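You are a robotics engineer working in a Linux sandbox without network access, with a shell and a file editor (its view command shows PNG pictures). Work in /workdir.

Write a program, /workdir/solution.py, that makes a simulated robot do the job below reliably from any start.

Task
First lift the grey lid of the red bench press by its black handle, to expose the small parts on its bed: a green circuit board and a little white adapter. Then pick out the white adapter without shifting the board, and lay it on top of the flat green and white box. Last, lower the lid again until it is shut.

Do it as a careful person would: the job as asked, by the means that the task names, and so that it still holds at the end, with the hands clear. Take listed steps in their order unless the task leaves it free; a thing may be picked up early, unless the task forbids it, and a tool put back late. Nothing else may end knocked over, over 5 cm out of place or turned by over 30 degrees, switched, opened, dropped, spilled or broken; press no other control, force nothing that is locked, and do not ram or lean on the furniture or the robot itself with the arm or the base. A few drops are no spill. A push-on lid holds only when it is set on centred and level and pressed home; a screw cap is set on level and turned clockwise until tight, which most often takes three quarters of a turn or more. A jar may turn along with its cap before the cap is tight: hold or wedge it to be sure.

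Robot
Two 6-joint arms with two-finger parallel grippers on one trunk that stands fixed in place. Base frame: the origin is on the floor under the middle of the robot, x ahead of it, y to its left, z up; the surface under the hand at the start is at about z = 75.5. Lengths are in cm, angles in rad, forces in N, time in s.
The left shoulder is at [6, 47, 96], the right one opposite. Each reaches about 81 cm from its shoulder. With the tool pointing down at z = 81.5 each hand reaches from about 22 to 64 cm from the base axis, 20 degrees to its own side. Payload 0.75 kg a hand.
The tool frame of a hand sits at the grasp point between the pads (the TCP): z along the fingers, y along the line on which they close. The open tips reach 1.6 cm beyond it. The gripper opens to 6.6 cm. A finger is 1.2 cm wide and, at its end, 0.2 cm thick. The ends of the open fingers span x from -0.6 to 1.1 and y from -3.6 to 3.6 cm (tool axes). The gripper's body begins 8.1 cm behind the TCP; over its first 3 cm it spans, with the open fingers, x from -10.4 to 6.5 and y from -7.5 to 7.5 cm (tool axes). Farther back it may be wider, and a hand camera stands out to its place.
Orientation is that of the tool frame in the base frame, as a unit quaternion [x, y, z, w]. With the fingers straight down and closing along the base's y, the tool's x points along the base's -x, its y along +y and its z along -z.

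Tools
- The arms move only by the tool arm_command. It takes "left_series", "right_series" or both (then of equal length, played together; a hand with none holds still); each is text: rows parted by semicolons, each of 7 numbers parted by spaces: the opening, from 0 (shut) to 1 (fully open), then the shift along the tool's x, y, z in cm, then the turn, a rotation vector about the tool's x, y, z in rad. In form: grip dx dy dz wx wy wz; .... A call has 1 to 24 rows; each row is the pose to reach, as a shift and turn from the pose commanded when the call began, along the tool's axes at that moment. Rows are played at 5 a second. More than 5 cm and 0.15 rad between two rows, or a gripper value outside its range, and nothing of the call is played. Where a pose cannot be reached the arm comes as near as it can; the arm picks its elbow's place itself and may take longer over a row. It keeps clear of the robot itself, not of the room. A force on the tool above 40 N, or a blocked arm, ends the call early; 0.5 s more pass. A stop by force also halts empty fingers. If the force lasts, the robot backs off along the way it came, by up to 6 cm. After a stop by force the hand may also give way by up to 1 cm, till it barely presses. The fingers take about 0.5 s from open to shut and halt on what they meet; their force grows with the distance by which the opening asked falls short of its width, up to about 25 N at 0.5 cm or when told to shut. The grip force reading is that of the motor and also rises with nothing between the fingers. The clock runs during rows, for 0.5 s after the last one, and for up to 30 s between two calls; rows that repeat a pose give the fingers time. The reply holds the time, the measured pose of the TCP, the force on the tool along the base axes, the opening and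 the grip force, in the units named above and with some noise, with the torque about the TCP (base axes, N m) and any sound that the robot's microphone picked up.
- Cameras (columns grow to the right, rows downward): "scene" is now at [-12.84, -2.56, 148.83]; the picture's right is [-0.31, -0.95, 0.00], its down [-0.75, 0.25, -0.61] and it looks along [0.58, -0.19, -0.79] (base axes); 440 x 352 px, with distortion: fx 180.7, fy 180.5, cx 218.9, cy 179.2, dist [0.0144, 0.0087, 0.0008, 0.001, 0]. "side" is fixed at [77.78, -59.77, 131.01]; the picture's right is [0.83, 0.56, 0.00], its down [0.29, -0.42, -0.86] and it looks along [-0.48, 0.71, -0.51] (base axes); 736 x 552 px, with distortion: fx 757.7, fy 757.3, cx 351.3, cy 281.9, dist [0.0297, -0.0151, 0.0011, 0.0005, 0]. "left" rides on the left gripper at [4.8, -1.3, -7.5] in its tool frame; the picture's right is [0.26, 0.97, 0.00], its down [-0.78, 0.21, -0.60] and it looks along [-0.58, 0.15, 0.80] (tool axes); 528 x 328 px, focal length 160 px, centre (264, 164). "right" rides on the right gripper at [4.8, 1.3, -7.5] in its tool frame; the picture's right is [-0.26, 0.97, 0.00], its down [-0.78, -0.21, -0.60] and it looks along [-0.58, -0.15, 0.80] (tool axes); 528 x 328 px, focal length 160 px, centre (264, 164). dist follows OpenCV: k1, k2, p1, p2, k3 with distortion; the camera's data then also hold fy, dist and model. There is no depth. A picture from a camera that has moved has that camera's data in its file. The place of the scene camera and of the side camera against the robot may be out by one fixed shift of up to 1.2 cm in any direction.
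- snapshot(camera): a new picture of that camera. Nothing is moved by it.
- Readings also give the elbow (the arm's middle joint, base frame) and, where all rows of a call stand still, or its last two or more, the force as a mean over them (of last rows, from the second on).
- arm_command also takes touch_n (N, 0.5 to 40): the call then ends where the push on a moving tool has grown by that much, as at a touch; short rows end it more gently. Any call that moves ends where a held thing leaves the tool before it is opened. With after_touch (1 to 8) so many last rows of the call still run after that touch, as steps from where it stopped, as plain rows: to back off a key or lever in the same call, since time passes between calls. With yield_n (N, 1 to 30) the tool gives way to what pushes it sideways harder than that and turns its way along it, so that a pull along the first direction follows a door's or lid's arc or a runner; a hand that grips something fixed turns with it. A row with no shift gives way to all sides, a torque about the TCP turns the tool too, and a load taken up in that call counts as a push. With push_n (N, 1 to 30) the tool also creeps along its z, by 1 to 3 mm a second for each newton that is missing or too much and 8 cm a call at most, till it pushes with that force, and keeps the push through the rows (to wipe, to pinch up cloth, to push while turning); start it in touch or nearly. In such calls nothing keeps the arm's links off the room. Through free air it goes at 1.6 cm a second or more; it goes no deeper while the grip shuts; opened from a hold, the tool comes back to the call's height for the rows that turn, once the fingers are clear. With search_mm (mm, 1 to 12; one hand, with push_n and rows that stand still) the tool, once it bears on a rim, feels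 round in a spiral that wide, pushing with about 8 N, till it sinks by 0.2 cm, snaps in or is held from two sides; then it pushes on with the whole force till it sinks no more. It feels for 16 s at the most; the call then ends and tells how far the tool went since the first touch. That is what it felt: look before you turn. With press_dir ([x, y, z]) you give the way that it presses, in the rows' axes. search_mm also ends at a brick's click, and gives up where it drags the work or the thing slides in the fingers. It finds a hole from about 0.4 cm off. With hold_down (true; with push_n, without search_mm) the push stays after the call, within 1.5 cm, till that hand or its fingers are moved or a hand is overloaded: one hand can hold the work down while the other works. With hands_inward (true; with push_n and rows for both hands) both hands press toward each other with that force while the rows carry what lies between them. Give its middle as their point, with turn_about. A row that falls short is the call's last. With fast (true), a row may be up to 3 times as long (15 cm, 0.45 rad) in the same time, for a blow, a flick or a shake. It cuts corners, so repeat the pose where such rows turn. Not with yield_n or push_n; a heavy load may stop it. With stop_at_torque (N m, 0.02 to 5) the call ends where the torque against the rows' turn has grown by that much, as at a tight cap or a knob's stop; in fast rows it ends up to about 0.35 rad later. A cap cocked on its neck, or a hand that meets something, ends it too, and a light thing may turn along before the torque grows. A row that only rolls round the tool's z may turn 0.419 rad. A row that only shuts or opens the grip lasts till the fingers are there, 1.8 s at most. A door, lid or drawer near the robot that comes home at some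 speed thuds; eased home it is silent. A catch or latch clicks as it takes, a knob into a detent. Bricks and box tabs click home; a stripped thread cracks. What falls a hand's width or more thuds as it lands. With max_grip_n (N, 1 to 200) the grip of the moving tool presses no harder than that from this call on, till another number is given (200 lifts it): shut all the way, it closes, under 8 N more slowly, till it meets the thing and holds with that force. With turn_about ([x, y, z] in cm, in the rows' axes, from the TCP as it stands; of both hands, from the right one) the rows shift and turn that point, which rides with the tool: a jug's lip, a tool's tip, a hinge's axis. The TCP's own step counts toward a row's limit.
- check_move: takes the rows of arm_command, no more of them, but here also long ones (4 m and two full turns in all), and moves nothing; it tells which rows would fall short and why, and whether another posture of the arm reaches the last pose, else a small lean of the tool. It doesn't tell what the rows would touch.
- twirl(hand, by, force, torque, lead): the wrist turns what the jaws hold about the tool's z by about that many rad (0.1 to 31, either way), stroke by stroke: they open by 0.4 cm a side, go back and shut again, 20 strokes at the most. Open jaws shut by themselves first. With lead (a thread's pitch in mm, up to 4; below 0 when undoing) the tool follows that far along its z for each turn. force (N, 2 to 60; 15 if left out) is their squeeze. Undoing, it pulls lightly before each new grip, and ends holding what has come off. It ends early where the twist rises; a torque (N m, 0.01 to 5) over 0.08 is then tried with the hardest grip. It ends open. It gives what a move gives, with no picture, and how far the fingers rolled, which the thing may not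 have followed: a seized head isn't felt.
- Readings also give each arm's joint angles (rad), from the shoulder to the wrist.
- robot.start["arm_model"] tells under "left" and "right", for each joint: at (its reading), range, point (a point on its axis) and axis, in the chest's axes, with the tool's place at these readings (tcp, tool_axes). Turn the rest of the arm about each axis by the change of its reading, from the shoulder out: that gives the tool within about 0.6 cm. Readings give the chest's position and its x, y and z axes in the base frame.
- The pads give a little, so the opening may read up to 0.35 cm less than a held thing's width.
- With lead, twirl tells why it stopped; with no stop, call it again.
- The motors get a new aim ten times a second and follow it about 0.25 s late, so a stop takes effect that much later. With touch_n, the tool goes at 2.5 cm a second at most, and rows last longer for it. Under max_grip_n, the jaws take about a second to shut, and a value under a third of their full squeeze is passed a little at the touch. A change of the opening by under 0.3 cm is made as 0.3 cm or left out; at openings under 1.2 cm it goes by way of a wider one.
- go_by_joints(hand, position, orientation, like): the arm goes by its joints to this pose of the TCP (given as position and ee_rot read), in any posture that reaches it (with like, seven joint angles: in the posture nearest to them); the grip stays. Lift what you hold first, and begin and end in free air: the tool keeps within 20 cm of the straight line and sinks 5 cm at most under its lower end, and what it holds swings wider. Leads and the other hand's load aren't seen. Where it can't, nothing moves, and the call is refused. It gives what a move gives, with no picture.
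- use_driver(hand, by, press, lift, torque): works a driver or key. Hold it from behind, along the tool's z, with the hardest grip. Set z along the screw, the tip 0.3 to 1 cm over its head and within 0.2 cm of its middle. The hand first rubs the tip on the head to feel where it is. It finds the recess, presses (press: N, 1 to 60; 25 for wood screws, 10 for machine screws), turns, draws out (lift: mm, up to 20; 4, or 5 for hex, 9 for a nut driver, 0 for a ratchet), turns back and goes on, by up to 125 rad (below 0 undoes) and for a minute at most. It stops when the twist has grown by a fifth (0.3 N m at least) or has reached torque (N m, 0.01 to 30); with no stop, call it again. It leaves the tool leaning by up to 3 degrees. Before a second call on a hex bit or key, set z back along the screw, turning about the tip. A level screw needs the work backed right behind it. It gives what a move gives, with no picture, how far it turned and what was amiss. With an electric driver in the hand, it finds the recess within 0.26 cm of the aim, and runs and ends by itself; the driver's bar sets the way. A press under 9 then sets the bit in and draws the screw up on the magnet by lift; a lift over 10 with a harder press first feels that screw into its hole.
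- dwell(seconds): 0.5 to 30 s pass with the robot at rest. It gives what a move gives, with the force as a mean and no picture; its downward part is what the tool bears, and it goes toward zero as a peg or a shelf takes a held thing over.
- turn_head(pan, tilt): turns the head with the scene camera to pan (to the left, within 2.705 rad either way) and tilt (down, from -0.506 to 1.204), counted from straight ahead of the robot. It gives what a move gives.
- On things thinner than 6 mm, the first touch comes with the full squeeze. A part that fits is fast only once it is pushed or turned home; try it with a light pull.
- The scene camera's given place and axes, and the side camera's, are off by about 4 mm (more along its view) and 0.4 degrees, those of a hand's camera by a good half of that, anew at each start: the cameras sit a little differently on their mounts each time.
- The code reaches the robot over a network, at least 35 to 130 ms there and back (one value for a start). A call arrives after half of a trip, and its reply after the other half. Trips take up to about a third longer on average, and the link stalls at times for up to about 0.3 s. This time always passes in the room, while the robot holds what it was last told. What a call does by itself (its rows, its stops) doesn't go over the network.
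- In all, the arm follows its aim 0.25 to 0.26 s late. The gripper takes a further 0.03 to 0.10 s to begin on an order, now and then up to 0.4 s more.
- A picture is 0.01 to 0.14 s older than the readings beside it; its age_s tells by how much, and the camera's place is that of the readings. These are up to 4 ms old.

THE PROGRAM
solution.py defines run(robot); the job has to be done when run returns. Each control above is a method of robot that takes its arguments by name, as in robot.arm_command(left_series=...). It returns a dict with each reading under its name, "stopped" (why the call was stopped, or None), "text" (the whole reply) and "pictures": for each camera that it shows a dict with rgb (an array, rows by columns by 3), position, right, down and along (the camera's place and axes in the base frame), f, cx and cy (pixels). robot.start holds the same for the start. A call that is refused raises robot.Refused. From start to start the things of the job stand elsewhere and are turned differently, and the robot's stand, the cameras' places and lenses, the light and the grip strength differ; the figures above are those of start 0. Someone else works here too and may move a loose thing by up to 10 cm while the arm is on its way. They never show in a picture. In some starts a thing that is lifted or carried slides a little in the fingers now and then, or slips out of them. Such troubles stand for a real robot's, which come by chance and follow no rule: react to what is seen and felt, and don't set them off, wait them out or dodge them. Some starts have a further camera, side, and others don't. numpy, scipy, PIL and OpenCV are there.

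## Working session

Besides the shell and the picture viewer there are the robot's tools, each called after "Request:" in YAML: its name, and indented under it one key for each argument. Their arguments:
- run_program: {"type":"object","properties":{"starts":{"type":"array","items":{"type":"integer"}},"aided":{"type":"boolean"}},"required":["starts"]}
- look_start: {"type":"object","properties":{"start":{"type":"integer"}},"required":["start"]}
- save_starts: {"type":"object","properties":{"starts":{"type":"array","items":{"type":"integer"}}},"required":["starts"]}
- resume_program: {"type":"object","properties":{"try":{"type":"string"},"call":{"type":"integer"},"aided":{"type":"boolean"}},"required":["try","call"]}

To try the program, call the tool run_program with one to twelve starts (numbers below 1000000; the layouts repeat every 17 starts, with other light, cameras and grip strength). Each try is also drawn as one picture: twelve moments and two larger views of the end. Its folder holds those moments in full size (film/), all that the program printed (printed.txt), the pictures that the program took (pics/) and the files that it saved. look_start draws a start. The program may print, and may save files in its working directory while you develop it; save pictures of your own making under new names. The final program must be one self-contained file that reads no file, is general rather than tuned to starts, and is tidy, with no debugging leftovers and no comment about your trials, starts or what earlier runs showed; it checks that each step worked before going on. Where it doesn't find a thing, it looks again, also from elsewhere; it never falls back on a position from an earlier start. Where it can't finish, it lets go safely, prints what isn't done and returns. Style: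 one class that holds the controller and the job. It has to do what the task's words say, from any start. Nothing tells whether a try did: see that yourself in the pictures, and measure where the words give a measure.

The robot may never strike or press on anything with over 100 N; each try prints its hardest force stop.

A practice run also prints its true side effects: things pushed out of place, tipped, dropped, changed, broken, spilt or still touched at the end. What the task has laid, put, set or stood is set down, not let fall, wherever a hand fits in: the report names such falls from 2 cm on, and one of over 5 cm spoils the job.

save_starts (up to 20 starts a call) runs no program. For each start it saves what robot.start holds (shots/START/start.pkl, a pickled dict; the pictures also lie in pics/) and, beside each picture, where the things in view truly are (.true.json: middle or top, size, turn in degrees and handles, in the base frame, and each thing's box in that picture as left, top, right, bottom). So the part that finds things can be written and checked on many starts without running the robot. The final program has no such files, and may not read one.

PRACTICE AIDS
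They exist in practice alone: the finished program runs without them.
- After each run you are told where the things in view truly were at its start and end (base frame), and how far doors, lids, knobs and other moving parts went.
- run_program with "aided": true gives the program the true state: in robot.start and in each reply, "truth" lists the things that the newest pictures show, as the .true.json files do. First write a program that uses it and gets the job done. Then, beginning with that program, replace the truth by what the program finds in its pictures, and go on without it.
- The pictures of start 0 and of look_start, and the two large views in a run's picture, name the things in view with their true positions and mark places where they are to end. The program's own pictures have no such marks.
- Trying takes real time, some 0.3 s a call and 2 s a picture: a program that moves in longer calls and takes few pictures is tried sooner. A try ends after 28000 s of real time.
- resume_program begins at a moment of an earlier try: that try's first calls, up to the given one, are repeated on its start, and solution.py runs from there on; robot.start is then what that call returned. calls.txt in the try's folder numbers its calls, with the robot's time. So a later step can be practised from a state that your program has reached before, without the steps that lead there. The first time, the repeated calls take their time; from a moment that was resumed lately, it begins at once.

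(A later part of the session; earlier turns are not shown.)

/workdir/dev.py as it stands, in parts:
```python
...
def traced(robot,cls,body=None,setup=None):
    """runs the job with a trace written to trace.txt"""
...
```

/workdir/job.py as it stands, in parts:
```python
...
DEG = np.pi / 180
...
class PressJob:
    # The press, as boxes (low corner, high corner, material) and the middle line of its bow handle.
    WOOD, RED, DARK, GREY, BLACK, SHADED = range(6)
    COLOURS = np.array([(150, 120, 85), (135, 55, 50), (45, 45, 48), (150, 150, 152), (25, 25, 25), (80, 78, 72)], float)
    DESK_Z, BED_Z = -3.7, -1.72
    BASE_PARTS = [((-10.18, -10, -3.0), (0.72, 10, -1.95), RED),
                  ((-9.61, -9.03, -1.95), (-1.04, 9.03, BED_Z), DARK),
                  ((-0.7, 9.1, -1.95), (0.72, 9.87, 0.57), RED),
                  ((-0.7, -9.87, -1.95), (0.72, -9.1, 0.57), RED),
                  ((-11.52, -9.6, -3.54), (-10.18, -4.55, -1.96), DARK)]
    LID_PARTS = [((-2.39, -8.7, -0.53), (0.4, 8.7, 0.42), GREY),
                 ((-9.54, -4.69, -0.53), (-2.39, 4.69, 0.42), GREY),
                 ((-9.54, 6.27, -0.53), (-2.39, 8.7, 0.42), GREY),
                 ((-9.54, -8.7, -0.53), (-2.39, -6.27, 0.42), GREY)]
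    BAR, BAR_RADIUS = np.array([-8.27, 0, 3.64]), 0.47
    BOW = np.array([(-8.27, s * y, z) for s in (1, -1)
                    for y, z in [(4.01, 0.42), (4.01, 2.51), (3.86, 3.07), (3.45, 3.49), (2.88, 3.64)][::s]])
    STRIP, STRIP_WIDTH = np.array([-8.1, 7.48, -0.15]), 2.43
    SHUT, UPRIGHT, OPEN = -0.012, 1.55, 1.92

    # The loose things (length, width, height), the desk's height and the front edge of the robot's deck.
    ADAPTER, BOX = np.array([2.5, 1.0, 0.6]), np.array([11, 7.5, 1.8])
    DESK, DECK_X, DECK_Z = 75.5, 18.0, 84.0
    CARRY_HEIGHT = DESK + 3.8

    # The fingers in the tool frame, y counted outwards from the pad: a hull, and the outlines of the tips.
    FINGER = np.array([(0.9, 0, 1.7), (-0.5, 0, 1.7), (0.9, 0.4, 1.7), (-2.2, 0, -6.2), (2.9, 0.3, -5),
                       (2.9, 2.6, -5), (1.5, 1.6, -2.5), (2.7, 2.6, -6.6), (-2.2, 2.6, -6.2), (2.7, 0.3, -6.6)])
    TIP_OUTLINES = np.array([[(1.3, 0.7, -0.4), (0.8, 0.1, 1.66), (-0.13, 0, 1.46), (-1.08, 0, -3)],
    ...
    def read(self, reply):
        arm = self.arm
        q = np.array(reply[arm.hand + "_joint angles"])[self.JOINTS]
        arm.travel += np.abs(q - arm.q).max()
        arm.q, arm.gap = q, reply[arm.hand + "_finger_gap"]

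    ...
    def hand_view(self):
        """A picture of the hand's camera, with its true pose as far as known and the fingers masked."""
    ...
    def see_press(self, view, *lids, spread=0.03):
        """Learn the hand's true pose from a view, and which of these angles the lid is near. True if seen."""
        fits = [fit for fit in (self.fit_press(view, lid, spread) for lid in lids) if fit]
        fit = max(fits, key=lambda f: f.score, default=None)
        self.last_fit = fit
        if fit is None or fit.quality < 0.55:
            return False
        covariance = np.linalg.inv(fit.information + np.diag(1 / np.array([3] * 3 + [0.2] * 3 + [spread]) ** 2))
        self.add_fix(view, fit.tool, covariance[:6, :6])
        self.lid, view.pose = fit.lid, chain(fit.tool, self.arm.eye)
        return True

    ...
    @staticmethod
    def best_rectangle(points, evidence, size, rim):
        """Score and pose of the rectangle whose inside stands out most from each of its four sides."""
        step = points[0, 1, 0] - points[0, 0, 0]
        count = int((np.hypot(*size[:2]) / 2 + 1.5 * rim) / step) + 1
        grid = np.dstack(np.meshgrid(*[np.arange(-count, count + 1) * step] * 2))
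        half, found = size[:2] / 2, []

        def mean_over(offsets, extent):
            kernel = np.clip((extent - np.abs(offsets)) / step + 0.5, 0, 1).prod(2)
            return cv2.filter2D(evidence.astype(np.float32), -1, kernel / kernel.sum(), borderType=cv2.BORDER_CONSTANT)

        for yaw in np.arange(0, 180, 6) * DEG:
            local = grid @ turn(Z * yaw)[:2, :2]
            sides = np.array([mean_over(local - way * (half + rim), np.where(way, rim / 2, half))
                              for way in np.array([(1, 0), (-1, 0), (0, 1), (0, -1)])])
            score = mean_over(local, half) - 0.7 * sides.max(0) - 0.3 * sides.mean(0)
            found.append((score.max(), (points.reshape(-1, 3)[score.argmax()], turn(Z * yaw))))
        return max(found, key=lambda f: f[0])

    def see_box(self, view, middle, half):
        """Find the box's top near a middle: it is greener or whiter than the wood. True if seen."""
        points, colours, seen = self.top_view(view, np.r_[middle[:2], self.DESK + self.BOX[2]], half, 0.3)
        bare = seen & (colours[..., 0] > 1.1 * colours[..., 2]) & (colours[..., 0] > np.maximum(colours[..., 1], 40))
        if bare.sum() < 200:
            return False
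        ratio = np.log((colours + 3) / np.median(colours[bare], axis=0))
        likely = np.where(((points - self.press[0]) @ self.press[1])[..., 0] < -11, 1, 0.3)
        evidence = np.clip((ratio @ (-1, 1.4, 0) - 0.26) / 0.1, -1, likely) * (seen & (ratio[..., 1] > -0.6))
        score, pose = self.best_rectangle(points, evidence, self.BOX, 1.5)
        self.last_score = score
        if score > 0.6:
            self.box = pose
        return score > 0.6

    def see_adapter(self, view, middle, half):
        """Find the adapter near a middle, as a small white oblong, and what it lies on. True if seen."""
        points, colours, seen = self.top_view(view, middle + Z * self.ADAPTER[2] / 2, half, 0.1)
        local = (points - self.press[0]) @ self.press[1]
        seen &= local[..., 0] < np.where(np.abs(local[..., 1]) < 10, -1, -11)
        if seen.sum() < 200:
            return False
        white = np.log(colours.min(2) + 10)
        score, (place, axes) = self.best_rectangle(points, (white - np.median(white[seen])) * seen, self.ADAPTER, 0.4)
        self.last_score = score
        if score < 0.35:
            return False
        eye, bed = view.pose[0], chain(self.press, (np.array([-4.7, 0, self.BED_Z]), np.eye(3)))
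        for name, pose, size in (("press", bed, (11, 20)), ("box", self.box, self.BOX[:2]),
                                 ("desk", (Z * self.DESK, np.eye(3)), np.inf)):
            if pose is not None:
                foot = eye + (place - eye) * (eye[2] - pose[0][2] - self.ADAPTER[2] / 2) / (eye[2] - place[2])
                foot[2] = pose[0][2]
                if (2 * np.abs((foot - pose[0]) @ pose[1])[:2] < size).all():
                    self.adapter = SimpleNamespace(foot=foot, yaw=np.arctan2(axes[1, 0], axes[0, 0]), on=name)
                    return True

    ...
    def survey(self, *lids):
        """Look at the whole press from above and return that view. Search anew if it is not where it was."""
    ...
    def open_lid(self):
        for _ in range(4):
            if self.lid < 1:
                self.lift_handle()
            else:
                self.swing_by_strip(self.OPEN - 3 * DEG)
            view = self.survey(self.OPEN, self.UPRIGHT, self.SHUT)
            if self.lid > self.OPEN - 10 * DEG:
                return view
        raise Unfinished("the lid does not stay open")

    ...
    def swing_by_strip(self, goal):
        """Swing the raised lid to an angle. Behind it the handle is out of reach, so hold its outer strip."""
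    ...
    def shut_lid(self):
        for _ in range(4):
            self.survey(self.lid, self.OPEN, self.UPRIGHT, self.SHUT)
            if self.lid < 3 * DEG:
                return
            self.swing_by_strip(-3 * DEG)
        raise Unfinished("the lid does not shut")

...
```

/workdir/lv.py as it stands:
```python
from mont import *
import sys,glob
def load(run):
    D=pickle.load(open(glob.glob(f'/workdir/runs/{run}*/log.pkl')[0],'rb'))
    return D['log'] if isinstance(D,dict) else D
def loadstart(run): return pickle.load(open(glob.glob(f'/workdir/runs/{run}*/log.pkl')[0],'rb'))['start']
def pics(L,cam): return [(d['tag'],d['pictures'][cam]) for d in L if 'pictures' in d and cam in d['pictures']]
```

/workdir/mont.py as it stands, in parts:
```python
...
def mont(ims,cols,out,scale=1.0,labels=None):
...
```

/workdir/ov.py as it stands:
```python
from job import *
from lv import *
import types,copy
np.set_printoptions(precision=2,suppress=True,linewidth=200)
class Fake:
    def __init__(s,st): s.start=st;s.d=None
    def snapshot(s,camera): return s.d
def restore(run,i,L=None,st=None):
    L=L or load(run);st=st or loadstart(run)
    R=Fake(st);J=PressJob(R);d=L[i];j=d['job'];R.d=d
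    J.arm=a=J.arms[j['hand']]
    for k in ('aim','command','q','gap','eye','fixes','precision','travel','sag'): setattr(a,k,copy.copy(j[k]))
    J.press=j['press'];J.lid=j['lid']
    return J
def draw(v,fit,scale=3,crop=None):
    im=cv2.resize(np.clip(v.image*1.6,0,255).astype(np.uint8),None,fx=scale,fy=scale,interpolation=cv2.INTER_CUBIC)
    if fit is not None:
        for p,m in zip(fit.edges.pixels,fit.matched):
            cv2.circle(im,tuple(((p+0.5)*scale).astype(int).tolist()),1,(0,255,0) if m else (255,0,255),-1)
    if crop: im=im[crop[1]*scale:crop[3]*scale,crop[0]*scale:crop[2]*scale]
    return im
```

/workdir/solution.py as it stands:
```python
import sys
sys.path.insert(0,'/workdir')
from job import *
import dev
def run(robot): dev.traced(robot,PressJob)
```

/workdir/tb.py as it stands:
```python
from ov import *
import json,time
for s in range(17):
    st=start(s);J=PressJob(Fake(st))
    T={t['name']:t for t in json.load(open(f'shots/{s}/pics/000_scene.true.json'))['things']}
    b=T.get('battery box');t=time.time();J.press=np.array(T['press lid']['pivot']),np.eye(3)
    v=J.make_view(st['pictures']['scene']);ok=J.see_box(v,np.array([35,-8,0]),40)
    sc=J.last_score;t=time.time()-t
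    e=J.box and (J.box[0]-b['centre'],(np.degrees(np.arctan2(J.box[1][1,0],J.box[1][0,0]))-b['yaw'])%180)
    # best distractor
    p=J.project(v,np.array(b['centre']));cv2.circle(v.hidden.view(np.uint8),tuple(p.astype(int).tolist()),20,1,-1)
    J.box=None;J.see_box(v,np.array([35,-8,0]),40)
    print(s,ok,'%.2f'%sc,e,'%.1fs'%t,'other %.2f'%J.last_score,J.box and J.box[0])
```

```bash
cd /workdir; python - <<'E'
s=open('job.py').read()
a=s.index("    DESK_Z, BED_Z");b=s.index("    # The loose things")
s=s[:a]+'''    DESK_Z, BED_Z = -3.7, -1.76
    BASE_PARTS = [((-10.21, -10, -2.94), (0.68, 10, -1.93), RED),
                  ((-9.67, -9.05, -1.93), (-1.0, 9.05, BED_Z), DARK),
                  ((-0.69, 9.06, -1.93), (0.81, 9.9, 0.57), RED),
                  ((-0.69, -9.9, -1.93), (0.81, -9.06, 0.57), RED),
                  ((-11.48, -9.6, -3.65), (-10.21, -4.55, -2.03), DARK)]
    LID_PARTS = [((-2.3, -8.71, -0.46), (0.44, 8.71, 0.49), GREY),
                 ((-9.54, -4.7, -0.46), (-2.3, 4.7, 0.49), GREY),
                 ((-9.54, 6.34, -0.46), (-2.3, 8.71, 0.49), GREY),
                 ((-9.54, -8.71, -0.46), (-2.3, -6.34, 0.49), GREY),
                 ((-8.08, -4.7, -1.04), (-2.58, 4.7, -0.46), BLACK),
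                 ((-8.08, 6.34, -1.04), (-2.58, 7.52, -0.46), BLACK),
                 ((-8.08, -7.52, -1.04), (-2.58, -6.34, -0.46), BLACK)]
    BAR, BAR_RADIUS = np.array([-8.27, 0, 3.73]), 0.48
    BOW = np.array([(-8.27, s * y, z) for s in (1, -1)
                    for y, z in [(4.01, 0.49), (4.01, 2.6), (3.86, 3.16), (3.45, 3.58), (2.88, 3.73)][::s]])
    STRIP, STRIP_WIDTH = np.array([-8.1, 7.52, -0.05]), 2.4
    SHUT, UPRIGHT, OPEN = -0.03, 1.55, 1.92

'''+s[b:]
s=s.replace('''    def best_rectangle(points, evidence, size, rim):
        """Score and pose of the rectangle whose inside stands out most from each of its four sides."""''','''    def best_rectangle(points, inside, around, size, rim):
        """Score and pose of the rectangle whose inside stands out most from each of its four sides."""''')
s=s.replace("        def mean_over(offsets, extent):","        def mean_over(evidence, offsets, extent):")
s=s.replace("mean_over(local - way","mean_over(around, local - way").replace("score = mean_over(local, half)","score = mean_over(inside, local, half)")
s=s.replace('''< -11, 1, 0.3)
        evidence = np.clip((ratio @ (-1, 1.4, 0) - 0.26) / 0.1, -1, likely) * (seen & (ratio[..., 1] > -0.6))
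        score, pose = self.best_rectangle(points, evidence, self.BOX, 1.5)
''','''< -11, 1, 0.2)
        evidence = np.clip((ratio @ (-1, 1.4, 0) - 0.26) / 0.1, -1, 1)
        seen &= ratio[..., 1] > -0.6
        score, pose = self.best_rectangle(points, np.minimum(evidence, likely) * seen, np.where(seen, evidence, -0.7), self.BOX, 1.5)
''')
s=s.replace('''        if score > 0.6:
            self.box = pose
        return score > 0.6
''','''        if score > 1.1:
            self.box = pose
        return score > 1.1
''')
s=s.replace('''        score, (place, axes) = self.best_rectangle(points, (white - np.median(white[seen])) * seen, self.ADAPTER, 0.4)
''','''        evidence = (white - np.median(white[seen])) * seen
        score, (place, axes) = self.best_rectangle(points, evidence, evidence, self.ADAPTER, 0.4)
''')
open('job.py','w').write(s)
E
python tb.py
cat > a.py <<'E'
from ov import *
r='011_start7';L=load(r);st=loadstart(r)
ims=[]
for i,lid in ((77,110),(41,110),(89,29)):
    J=restore(r,i,L,st);v=J.hand_view();J.see_press(v,lid*DEG);print(J.last_fit.quality,J.lid/DEG)
    ims.append(draw(v,J.last_fit,3,(100,0,528,160)))
mont(ims,1,'v/a.png',1)
for i in (55,70):
    J=restore(r,i,L,st);v=J.hand_view();print(J.see_box(v,np.array([32.6,-21]),18),J.last_score,J.box[0])
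E
python a.py
```

```text
0 True 1.86 (array([-0.2, -0.5,  0.9]), np.float64(90.0)) 0.4s other 0.75 None
1 True 1.94 (array([-0.5,  0.7,  0.9]), np.float64(88.0)) 0.4s other 0.74 None
2 True 1.93 (array([-0.2, -0.2,  0.9]), np.float64(87.0)) 0.5s other 0.79 None
3 True 1.87 (array([0.5, 1.1, 0.9]), np.float64(88.0)) 0.5s other 0.81 None
4 True 1.93 (array([-0.6, -0.6,  0.9]), np.float64(90.0)) 0.5s other 0.80 None
5 True 1.92 (array([-0.2,  0.3,  0.9]), np.float64(92.0)) 0.4s other 0.73 None
6 True 1.49 (array([0.5, 0.7, 0.9]), np.float64(89.0)) 0.4s other 0.73 None
7 True 1.95 (array([-0.8, -0.3,  0.9]), np.float64(91.0)) 0.4s other 0.78 None
8 True 1.90 (array([0.1, 0.6, 0.9]), np.float64(88.0)) 0.4s other 0.78 None
9 True 1.63 (array([-0. ,  0.5,  0.9]), np.float64(86.0)) 0.4s other 0.77 None
10 True 1.90 (array([ 1. , -0.1,  0.9]), np.float64(86.0)) 0.4s other 0.76 None
11 True 1.74 (array([-0.9,  1. ,  0.9]), np.float64(92.0)) 0.4s other 0.75 None
12 True 1.72 (array([0.2, 0.3, 0.9]), np.float64(91.0)) 0.5s other 0.76 None
13 True 1.89 (array([0.7, 0.5, 0.9]), np.float64(90.0)) 0.4s other 0.73 None
14 True 1.82 (array([-0.6, -0.1,  0.9]), np.float64(85.0)) 0.4s other 0.74 None
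15 True 1.93 (array([-0.9, -0.7,  0.9]), np.float64(91.99999999999999)) 0.4s other 0.74 None
16 True 1.79 (array([-0.8, -0. ,  0.9]), np.float64(87.0)) 0.4s other 0.77 None
0.5580110497237569 109.81067519826219
0.706081081081081 110.43180261455818
0.7459016393442623 29.270711358208704
True 1.3028039 [ 32.6 -20.7  77.3]
True 1.8167856 [ 32.3 -20.4  77.3]
```

View /workdir/v/a.png

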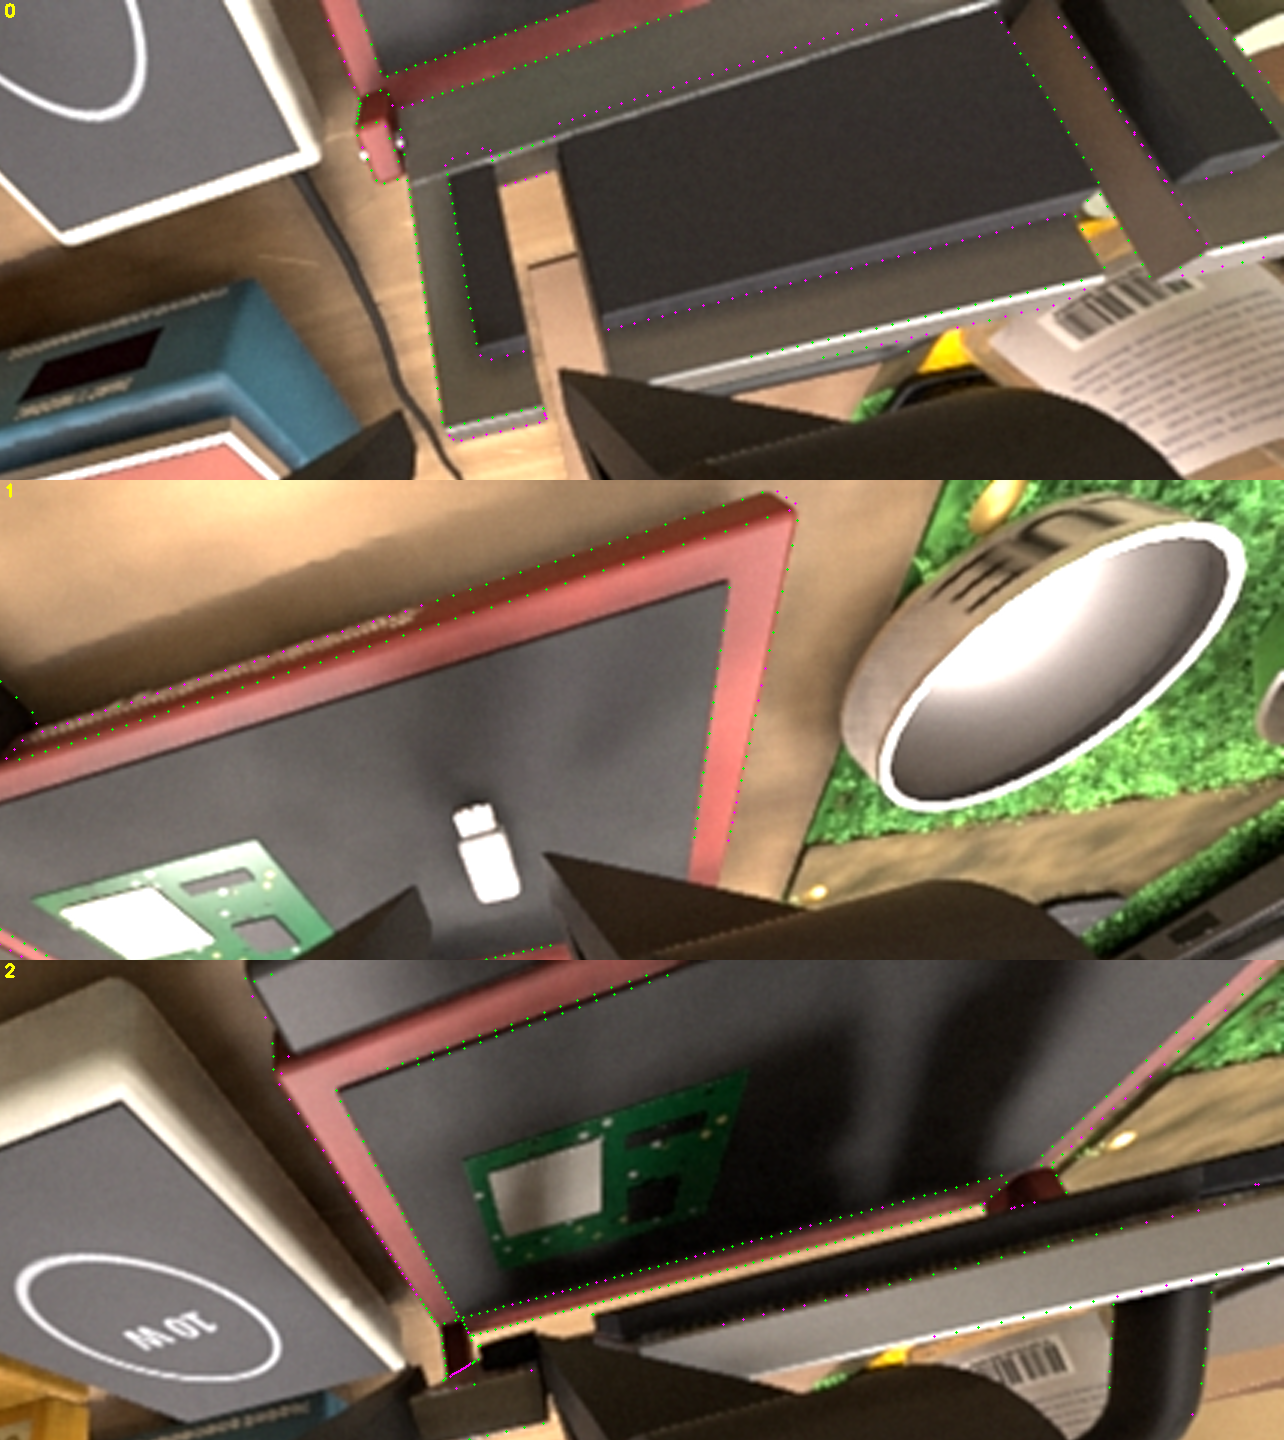

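```bash
cd /workdir; python - <<'E'
s=open('job.py').read()
s=s.replace("-0.46), BLACK)","-0.46), DARK)")
s=s.replace("if fit is None or fit.quality < 0.55:","if fit is None or fit.quality < (0.48 if self.arm.fixes else 0.6):")
s=s.replace("self.swing_by_strip(-3 * DEG)","self.swing_by_strip(-4 * DEG)")
s=s.replace("if self.lid < 3 * DEG:","if self.lid < 1.5 * DEG:")
s=s.replace("self.survey(self.lid, self.OPEN, self.UPRIGHT, self.SHUT)","self.survey(self.OPEN, self.UPRIGHT, self.SHUT)")
s=s.replace('''            view = self.survey(self.OPEN, self.UPRIGHT, self.SHUT)
            if self.lid > self.OPEN - 10 * DEG:
                return view
''','''            self.survey(self.OPEN, self.UPRIGHT, self.SHUT)
            if self.lid > self.OPEN - 10 * DEG:
                return
''')
open('job.py','w').write(s)
E
```

```text
(no output)
```

Request:
run_program:
  starts: [21,9,6,8]
  aided: true

```text
start 21: the program ran to its end; ended at 179 s after 137 calls; force stops 7, the hardest at 40 N; side effects: none; picture: runs/012_start21/film.png
truly, at the start (base frame, cm): press lid middle [58.9, -13.5, 79.2], turned to -0.7 degrees (shut 0.0, open 110.0); battery box middle [37.3, 0.0, 76.4], turned 156.0 degrees; steel screw dish middle [57.7, 10.0, 76.8], turned 90.0 degrees; blue glue brush middle [55.5, 23.1, 76.3], turned 92.0 degrees; glue tin middle [57.5, 1.5, 76.9], turned -90.0 degrees; steel tweezers middle [57.3, 36.0, 76.3], turned 86.0 degrees; tweezer arm middle [57.6, 34.9, 76.3], turned to -0.0 degrees (shut 0.0, open 4.0); bonding press middle [58.3, -13.5, 77.7], turned -90.0 degrees; green circuit board middle [58.4, -17.5, 77.6], turned 90.0 degrees
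truly, at the end (base frame, cm): press lid middle [58.9, -13.5, 79.2], turned to -0.7 degrees (shut 0.0, open 110.0); battery box middle [37.3, 0.0, 76.4], turned 156.0 degrees; green circuit board middle [58.4, -17.5, 77.6], turned 90.0 degrees; bonding press middle [58.3, -13.5, 77.7], turned -90.0 degrees; glue tin middle [57.5, 1.5, 76.9], turned -90.0 degrees; wireless charging pad middle [58.0, -30.0, 77.0], turned -90.0 degrees; steel screw dish middle [57.7, 10.0, 76.8], turned 90.0 degrees; test button middle [55.0, -41.0, 77.5], slid to -0.0 (shut 0.0, open 0.2); spray head middle [80.1, 4.5, 88.4], turned 128.0 degrees; tape roll middle [71.2, 4.5, 77.0], turned 90.0 degrees; spray trigger middle [81.5, 2.8, 95.2], turned to -0.0 degrees (shut 0.0, open 22.0); steel tweezers middle [57.3, 36.0, 76.3], turned 86.0 degrees; tweezer arm middle [57.6, 34.9, 76.3], turned to -0.0 degrees (shut 0.0, open 4.0); battery tester middle [57.0, -45.0, 78.2], turned -90.0 degrees; glass cleaner bottle middle [79.0, 6.0, 85.6], turned 128.0 degrees; small black battery middle [71.7, 10.0, 76.2], turned 82.0 degrees
truly, parts that move: press lid turns from 0 (shut) to 110 (open) degrees: -0.7 at the start, -1.2 to 63.3 on the way, -0.7 at the end; tweezer arm turns from 0 (shut) to 4 (open) degrees: -0 at the start, -0 to -0 on the way, -0 at the end; spray trigger turns from 0 (shut) to 22 (open) degrees: -0 at the start, -0 to -0 on the way, -0 at the end; test button slides from 0 (shut) to 2 (open) mm: -0 at the start, -0 to -0 on the way, -0 at the end; heat switch turns from -12 (shut) to 12 (open) degrees: -12 at the start, -12 to -12 on the way, -12 at the end
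Stopped, as the lid does not stay open. Not done: lift the lid, lay the adapter on the box, shut the lid.
calls 137 t 178.5 10 lift_handle thud | 11 lift_handle   the force on the tool | 18 lift_handle thud | 25 lift_handle   the force on the tool | 27 lift_handle   the force on the tool | 54 lift_handle thud | 86 lift_handle thud | 119 lift_handle thud  the held thing left t | 124 lift_handle   the force on the tool | 125 lift_handle   the force on the tool | 127 lift_handle   the force on the tool | 129 lift_handle   the force on the tool

start 9: the program ran to its end; ended at 155 s after 132 calls; force stops 0; side effects: none; picture: runs/012_start9/film.png
truly, at the start (base frame, cm): press lid middle [48.9, -3.5, 79.2], turned to -0.7 degrees (shut 0.0, open 110.0); white usb adapter middle [48.1, 0.5, 77.8], turned 90.0 degrees; battery box middle [25.0, 9.7, 76.4], turned 4.0 degrees; wireless charging pad middle [48.0, -20.0, 77.0], turned -90.0 degrees; green circuit board middle [48.4, -7.5, 77.6], turned 90.0 degrees; bonding press middle [48.3, -3.5, 77.7], turned -90.0 degrees; test button middle [45.0, -31.0, 77.5], slid to -0.0 (shut 0.0, open 0.2); battery tester middle [47.0, -35.0, 78.2], turned -90.0 degrees; glue tin middle [47.5, 11.5, 76.9], turned -90.0 degrees; steel screw dish middle [47.7, 20.0, 76.8], turned 90.0 degrees; heat switch middle [57.2, -37.6, 79.0], turned to -12.0 degrees (shut -12.0, open 12.0); blue glue brush middle [45.5, 33.1, 76.3], turned 92.0 degrees; screen warming plate middle [65.0, -31.0, 79.8], turned -90.0 degrees; spray head middle [70.1, 14.5, 88.4], turned 128.0 degrees; blue circuit board middle [43.5, -48.0, 75.6], turned -84.0 degrees
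truly, at the end (base frame, cm): press lid middle [55.4, -3.5, 83.7], turned to 110.0 degrees (shut 0.0, open 110.0); white usb adapter middle [24.8, 9.9, 77.6], turned -176.0 degrees; battery box middle [25.0, 9.7, 76.4], turned 4.0 degrees; glue tin middle [47.5, 11.5, 76.9], turned -90.0 degrees; steel screw dish middle [47.7, 20.0, 76.8], turned 90.0 degrees; bonding press middle [48.3, -3.5, 77.7], turned -90.0 degrees; green circuit board middle [48.4, -7.5, 77.6], turned 90.0 degrees; blue glue brush middle [45.5, 33.1, 76.3], turned 92.0 degrees; steel tweezers middle [47.3, 46.0, 76.3], turned 86.0 degrees; tape roll middle [61.2, 14.5, 77.0], turned 90.0 degrees; wireless charging pad middle [48.0, -20.0, 77.0], turned -90.0 degrees; small black battery middle [61.7, 20.0, 76.2], turned 82.0 degrees; glass cleaner bottle middle [69.0, 16.0, 85.6], turned 128.0 degrees
truly, parts that move: press lid turns from 0 (shut) to 110 (open) degrees: -0.7 at the start, -1.1 to 110 on the way, 110 at the end; test button slides from 0 (shut) to 2 (open) mm: -0 at the start, -0 to -0 on the way, -0 at the end; heat switch turns from -12 (shut) to 12 (open) degrees: -12 at the start, -12 to -12 on the way, -12 at the end; spray trigger turns from 0 (shut) to 22 (open) degrees: -0 at the start, -0 to -0 on the way, -0 at the end
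Stopped, as a pose is out of the arm's reach. Not done: lay the adapter on the box, shut the lid.
Traceback (most recent call last):
  File "/workdir/job.py", line 1050, in run
    step()
    ~~~~^^
  File "/workdir/job.py", line 1042, in move_adapter
    self.let_go(2.4)
    ~~~~~~~~~~~^^^^^
  File "/workdir/dev.py", line 49, in g
    try: res=f(*a,**k)
             ~^^^^^^^^
  File "/workdir/job.py", line 818, in let_go
    self.travel(self.backed(self.true_pose(), 4))
    ~~~~~~~~~~~^^^^^^^^^^^^^^^^^^^^^^^^^^^^^^^^^^
  File "/workdir/dev.py", line 49, in g
    try: res=f(*a,**k)
             ~^^^^^^^^
  File "/workdir/job.py", line 283, in travel
    stopped = self.move(*poses, pace=pace)
  File "/workdir/job.py", line 268, in move
    raise Unfinished("a pose is out of the arm's reach")
job.Unfinished: a pose is out of the arm's reach

During handling of the above exception, another exception occurred:

Traceback (most recent call last):
  File "/workdir/dev.py", line 57, in traced
    try: (body(R,J) if body else J.run())
                                 ~~~~~^^
  File "/workdir/job.py", line 1053, in run
    self.let_go(3.0)
    ~~~~~~~~~~~^^^^^
  File "/workdir/dev.py", line 49, in g
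    try: res=f(*a,**k)
             ~^^^^^^^^
  File "/workdir/job.py", line 817, in let_go
    self.travel(self.backed(self.true_pose(), 4), pace=1.0)
    ~~~~~~~~~~~^^^^^^^^^^^^^^^^^^^^^^^^^^^^^^^^^^^^^^^^^^^^
  File "/workdir/dev.py", line 49, in g
    try: res=f(*a,**k)
             ~^^^^^^^^
  File "/workdir/job.py", line 283, in travel
    stopped = self.move(*poses, pace=pace)
  File "/workdir/job.py", line 268, in move
    raise Unfinished("a pose is out of the arm's reach")
job.Unfinished: a pose is out of the arm's reach
calls 132 t 155.0 15 lift_handle thud | 86 carry_to_box   the held thing left t

start 6: the program ran to its end; ended at 123 s after 100 calls; force stops 0; side effects: none; picture: runs/012_start6/film.png
truly, at the start (base frame, cm): press lid middle [48.9, -13.5, 79.2], turned to -0.7 degrees (shut 0.0, open 110.0); battery box middle [23.3, -17.8, 76.4], turned -5.0 degrees; steel screw dish middle [47.7, 10.0, 76.8], turned 90.0 degrees; glue tin middle [47.5, 1.5, 76.9], turned -90.0 degrees; blue glue brush middle [45.5, 23.1, 76.3], turned 92.0 degrees; bonding press middle [48.3, -13.5, 77.7], turned -90.0 degrees; tape roll middle [61.2, 4.5, 77.0], turned 90.0 degrees; spray head middle [70.1, 4.5, 88.4], turned 128.0 degrees; small black battery middle [61.7, 10.0, 76.2], turned 82.0 degrees; green circuit board middle [48.4, -17.5, 77.6], turned 90.0 degrees; wireless charging pad middle [48.0, -30.0, 77.0], turned -90.0 degrees; spray trigger middle [71.5, 2.8, 95.2], turned to -0.0 degrees (shut 0.0, open 22.0); steel tweezers middle [47.3, 36.0, 76.3], turned 86.0 degrees; tweezer arm middle [47.6, 34.9, 76.3], turned to -0.0 degrees (shut 0.0, open 4.0); glass cleaner bottle middle [69.0, 6.0, 85.6], turned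 128.0 degrees; battery tester middle [47.0, -45.0, 78.2], turned -90.0 degrees
truly, at the end (base frame, cm): press lid middle [49.0, -13.5, 79.0], turned to -3.1 degrees (shut 0.0, open 110.0); battery box middle [23.3, -17.7, 76.4], turned -5.0 degrees; green circuit board middle [48.4, -17.5, 77.6], turned 90.0 degrees; bonding press middle [48.3, -13.5, 77.7], turned -90.0 degrees; glue tin middle [47.5, 1.5, 76.9], turned -90.0 degrees; wireless charging pad middle [48.0, -30.0, 77.0], turned -90.0 degrees; steel screw dish middle [47.7, 10.0, 76.8], turned 90.0 degrees; tape roll middle [61.2, 4.5, 77.0], turned 90.0 degrees; test button middle [45.0, -41.0, 77.5], slid to -0.0 (shut 0.0, open 0.2); spray head middle [70.1, 4.5, 88.4], turned 128.0 degrees; spray trigger middle [71.5, 2.8, 95.2], turned to -0.0 degrees (shut 0.0, open 22.0); steel tweezers middle [47.3, 36.0, 76.3], turned 86.0 degrees; tweezer arm middle [47.6, 34.9, 76.3], turned to -0.0 degrees (shut 0.0, open 4.0); glass cleaner bottle middle [69.0, 6.0, 85.6], turned 128.0 degrees; battery tester middle [47.0, -45.0, 78.2], turned -90.0 degrees; small black battery middle [61.7, 10.0, 76.2], turned 82.0 degrees
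truly, parts that move: press lid turns from 0 (shut) to 110 (open) degrees: -0.7 at the start, -3.1 to 110 on the way, -3.1 at the end; spray trigger turns from 0 (shut) to 22 (open) degrees: -0 at the start, -0 to -0 on the way, -0 at the end; tweezer arm turns from 0 (shut) to 4 (open) degrees: -0 at the start, -0 to -0 on the way, -0 at the end; heat switch turns from -12 (shut) to 12 (open) degrees: -12 at the start, -12 to -12 on the way, -12 at the end; test button slides from 0 (shut) to 2 (open) mm: -0 at the start, -0 to -0 on the way, -0 at the end
Done: the adapter lies on the box and the lid is shut.
calls 100 t 122.8 17 lift_handle thud

start 8: the program ran to its end; ended at 120 s after 99 calls; force stops 0; side effects: none; picture: runs/012_start8/film.png
truly, at the start (base frame, cm): press lid middle [53.9, -8.5, 79.2], turned to -0.7 degrees (shut 0.0, open 110.0); battery box middle [39.9, -22.8, 76.4], turned -172.0 degrees; glue tin middle [52.5, 6.5, 76.9], turned -90.0 degrees; steel screw dish middle [52.7, 15.0, 76.8], turned 90.0 degrees; wireless charging pad middle [53.0, -25.0, 77.0], turned -90.0 degrees; green circuit board middle [53.4, -12.5, 77.6], turned 90.0 degrees; test button middle [50.0, -36.0, 77.5], slid to -0.0 (shut 0.0, open 0.2); bonding press middle [53.3, -8.5, 77.7], turned -90.0 degrees; blue glue brush middle [50.5, 28.1, 76.3], turned 92.0 degrees; battery tester middle [52.0, -40.0, 78.2], turned -90.0 degrees; spray head middle [75.1, 9.5, 88.4], turned 128.0 degrees; tape roll middle [66.2, 9.5, 77.0], turned 90.0 degrees; small black battery middle [66.7, 15.0, 76.2], turned 82.0 degrees; spray trigger middle [76.5, 7.8, 95.2], turned to -0.0 degrees (shut 0.0, open 22.0); heat switch middle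 [62.2, -42.6, 79.0], turned to -12.0 degrees (shut -12.0, open 12.0); glass cleaner bottle middle [74.0, 11.0, 85.6], turned 128.0 degrees
truly, at the end (base frame, cm): press lid middle [54.0, -8.5, 79.0], turned to -3.1 degrees (shut 0.0, open 110.0); battery box middle [39.9, -22.9, 76.4], turned -172.0 degrees; green circuit board middle [53.4, -12.5, 77.6], turned 90.0 degrees; bonding press middle [53.3, -8.5, 77.7], turned -90.0 degrees; glue tin middle [52.5, 6.5, 76.9], turned -90.0 degrees; wireless charging pad middle [53.0, -25.0, 77.0], turned -90.0 degrees; steel screw dish middle [52.7, 15.0, 76.8], turned 90.0 degrees; tape roll middle [66.2, 9.5, 77.0], turned 90.0 degrees; test button middle [50.0, -36.0, 77.5], slid to -0.0 (shut 0.0, open 0.2); spray head middle [75.1, 9.5, 88.4], turned 128.0 degrees; spray trigger middle [76.5, 7.8, 95.2], turned to -0.0 degrees (shut 0.0, open 22.0); glass cleaner bottle middle [74.0, 11.0, 85.6], turned 128.0 degrees; battery tester middle [52.0, -40.0, 78.2], turned -90.0 degrees; small black battery middle [66.7, 15.0, 76.2], turned 82.0 degrees; steel tweezers middle [52.3, 41.0, 76.3], turned 86.0 degrees; tweezer arm middle [52.6, 39.9, 76.3], turned to -0.0 degrees (shut 0.0, open 4.0)
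truly, parts that move: press lid turns from 0 (shut) to 110 (open) degrees: -0.7 at the start, -3.1 to 110 on the way, -3.1 at the end; test button slides from 0 (shut) to 2 (open) mm: -0 at the start, -0 to -0 on the way, -0 at the end; spray trigger turns from 0 (shut) to 22 (open) degrees: -0 at the start, -0 to -0 on the way, -0 at the end; heat switch turns from -12 (shut) to 12 (open) degrees: -12 at the start, -12 to -12 on the way, -12 at the end; tweezer arm turns from 0 (shut) to 4 (open) degrees: -0 at the start, -0 to -0 on the way, -0 at the end
Done: the adapter lies on the box and the lid is shut.
calls 99 t 119.6 13 lift_handle thud | 93 swing_by_strip thud
```

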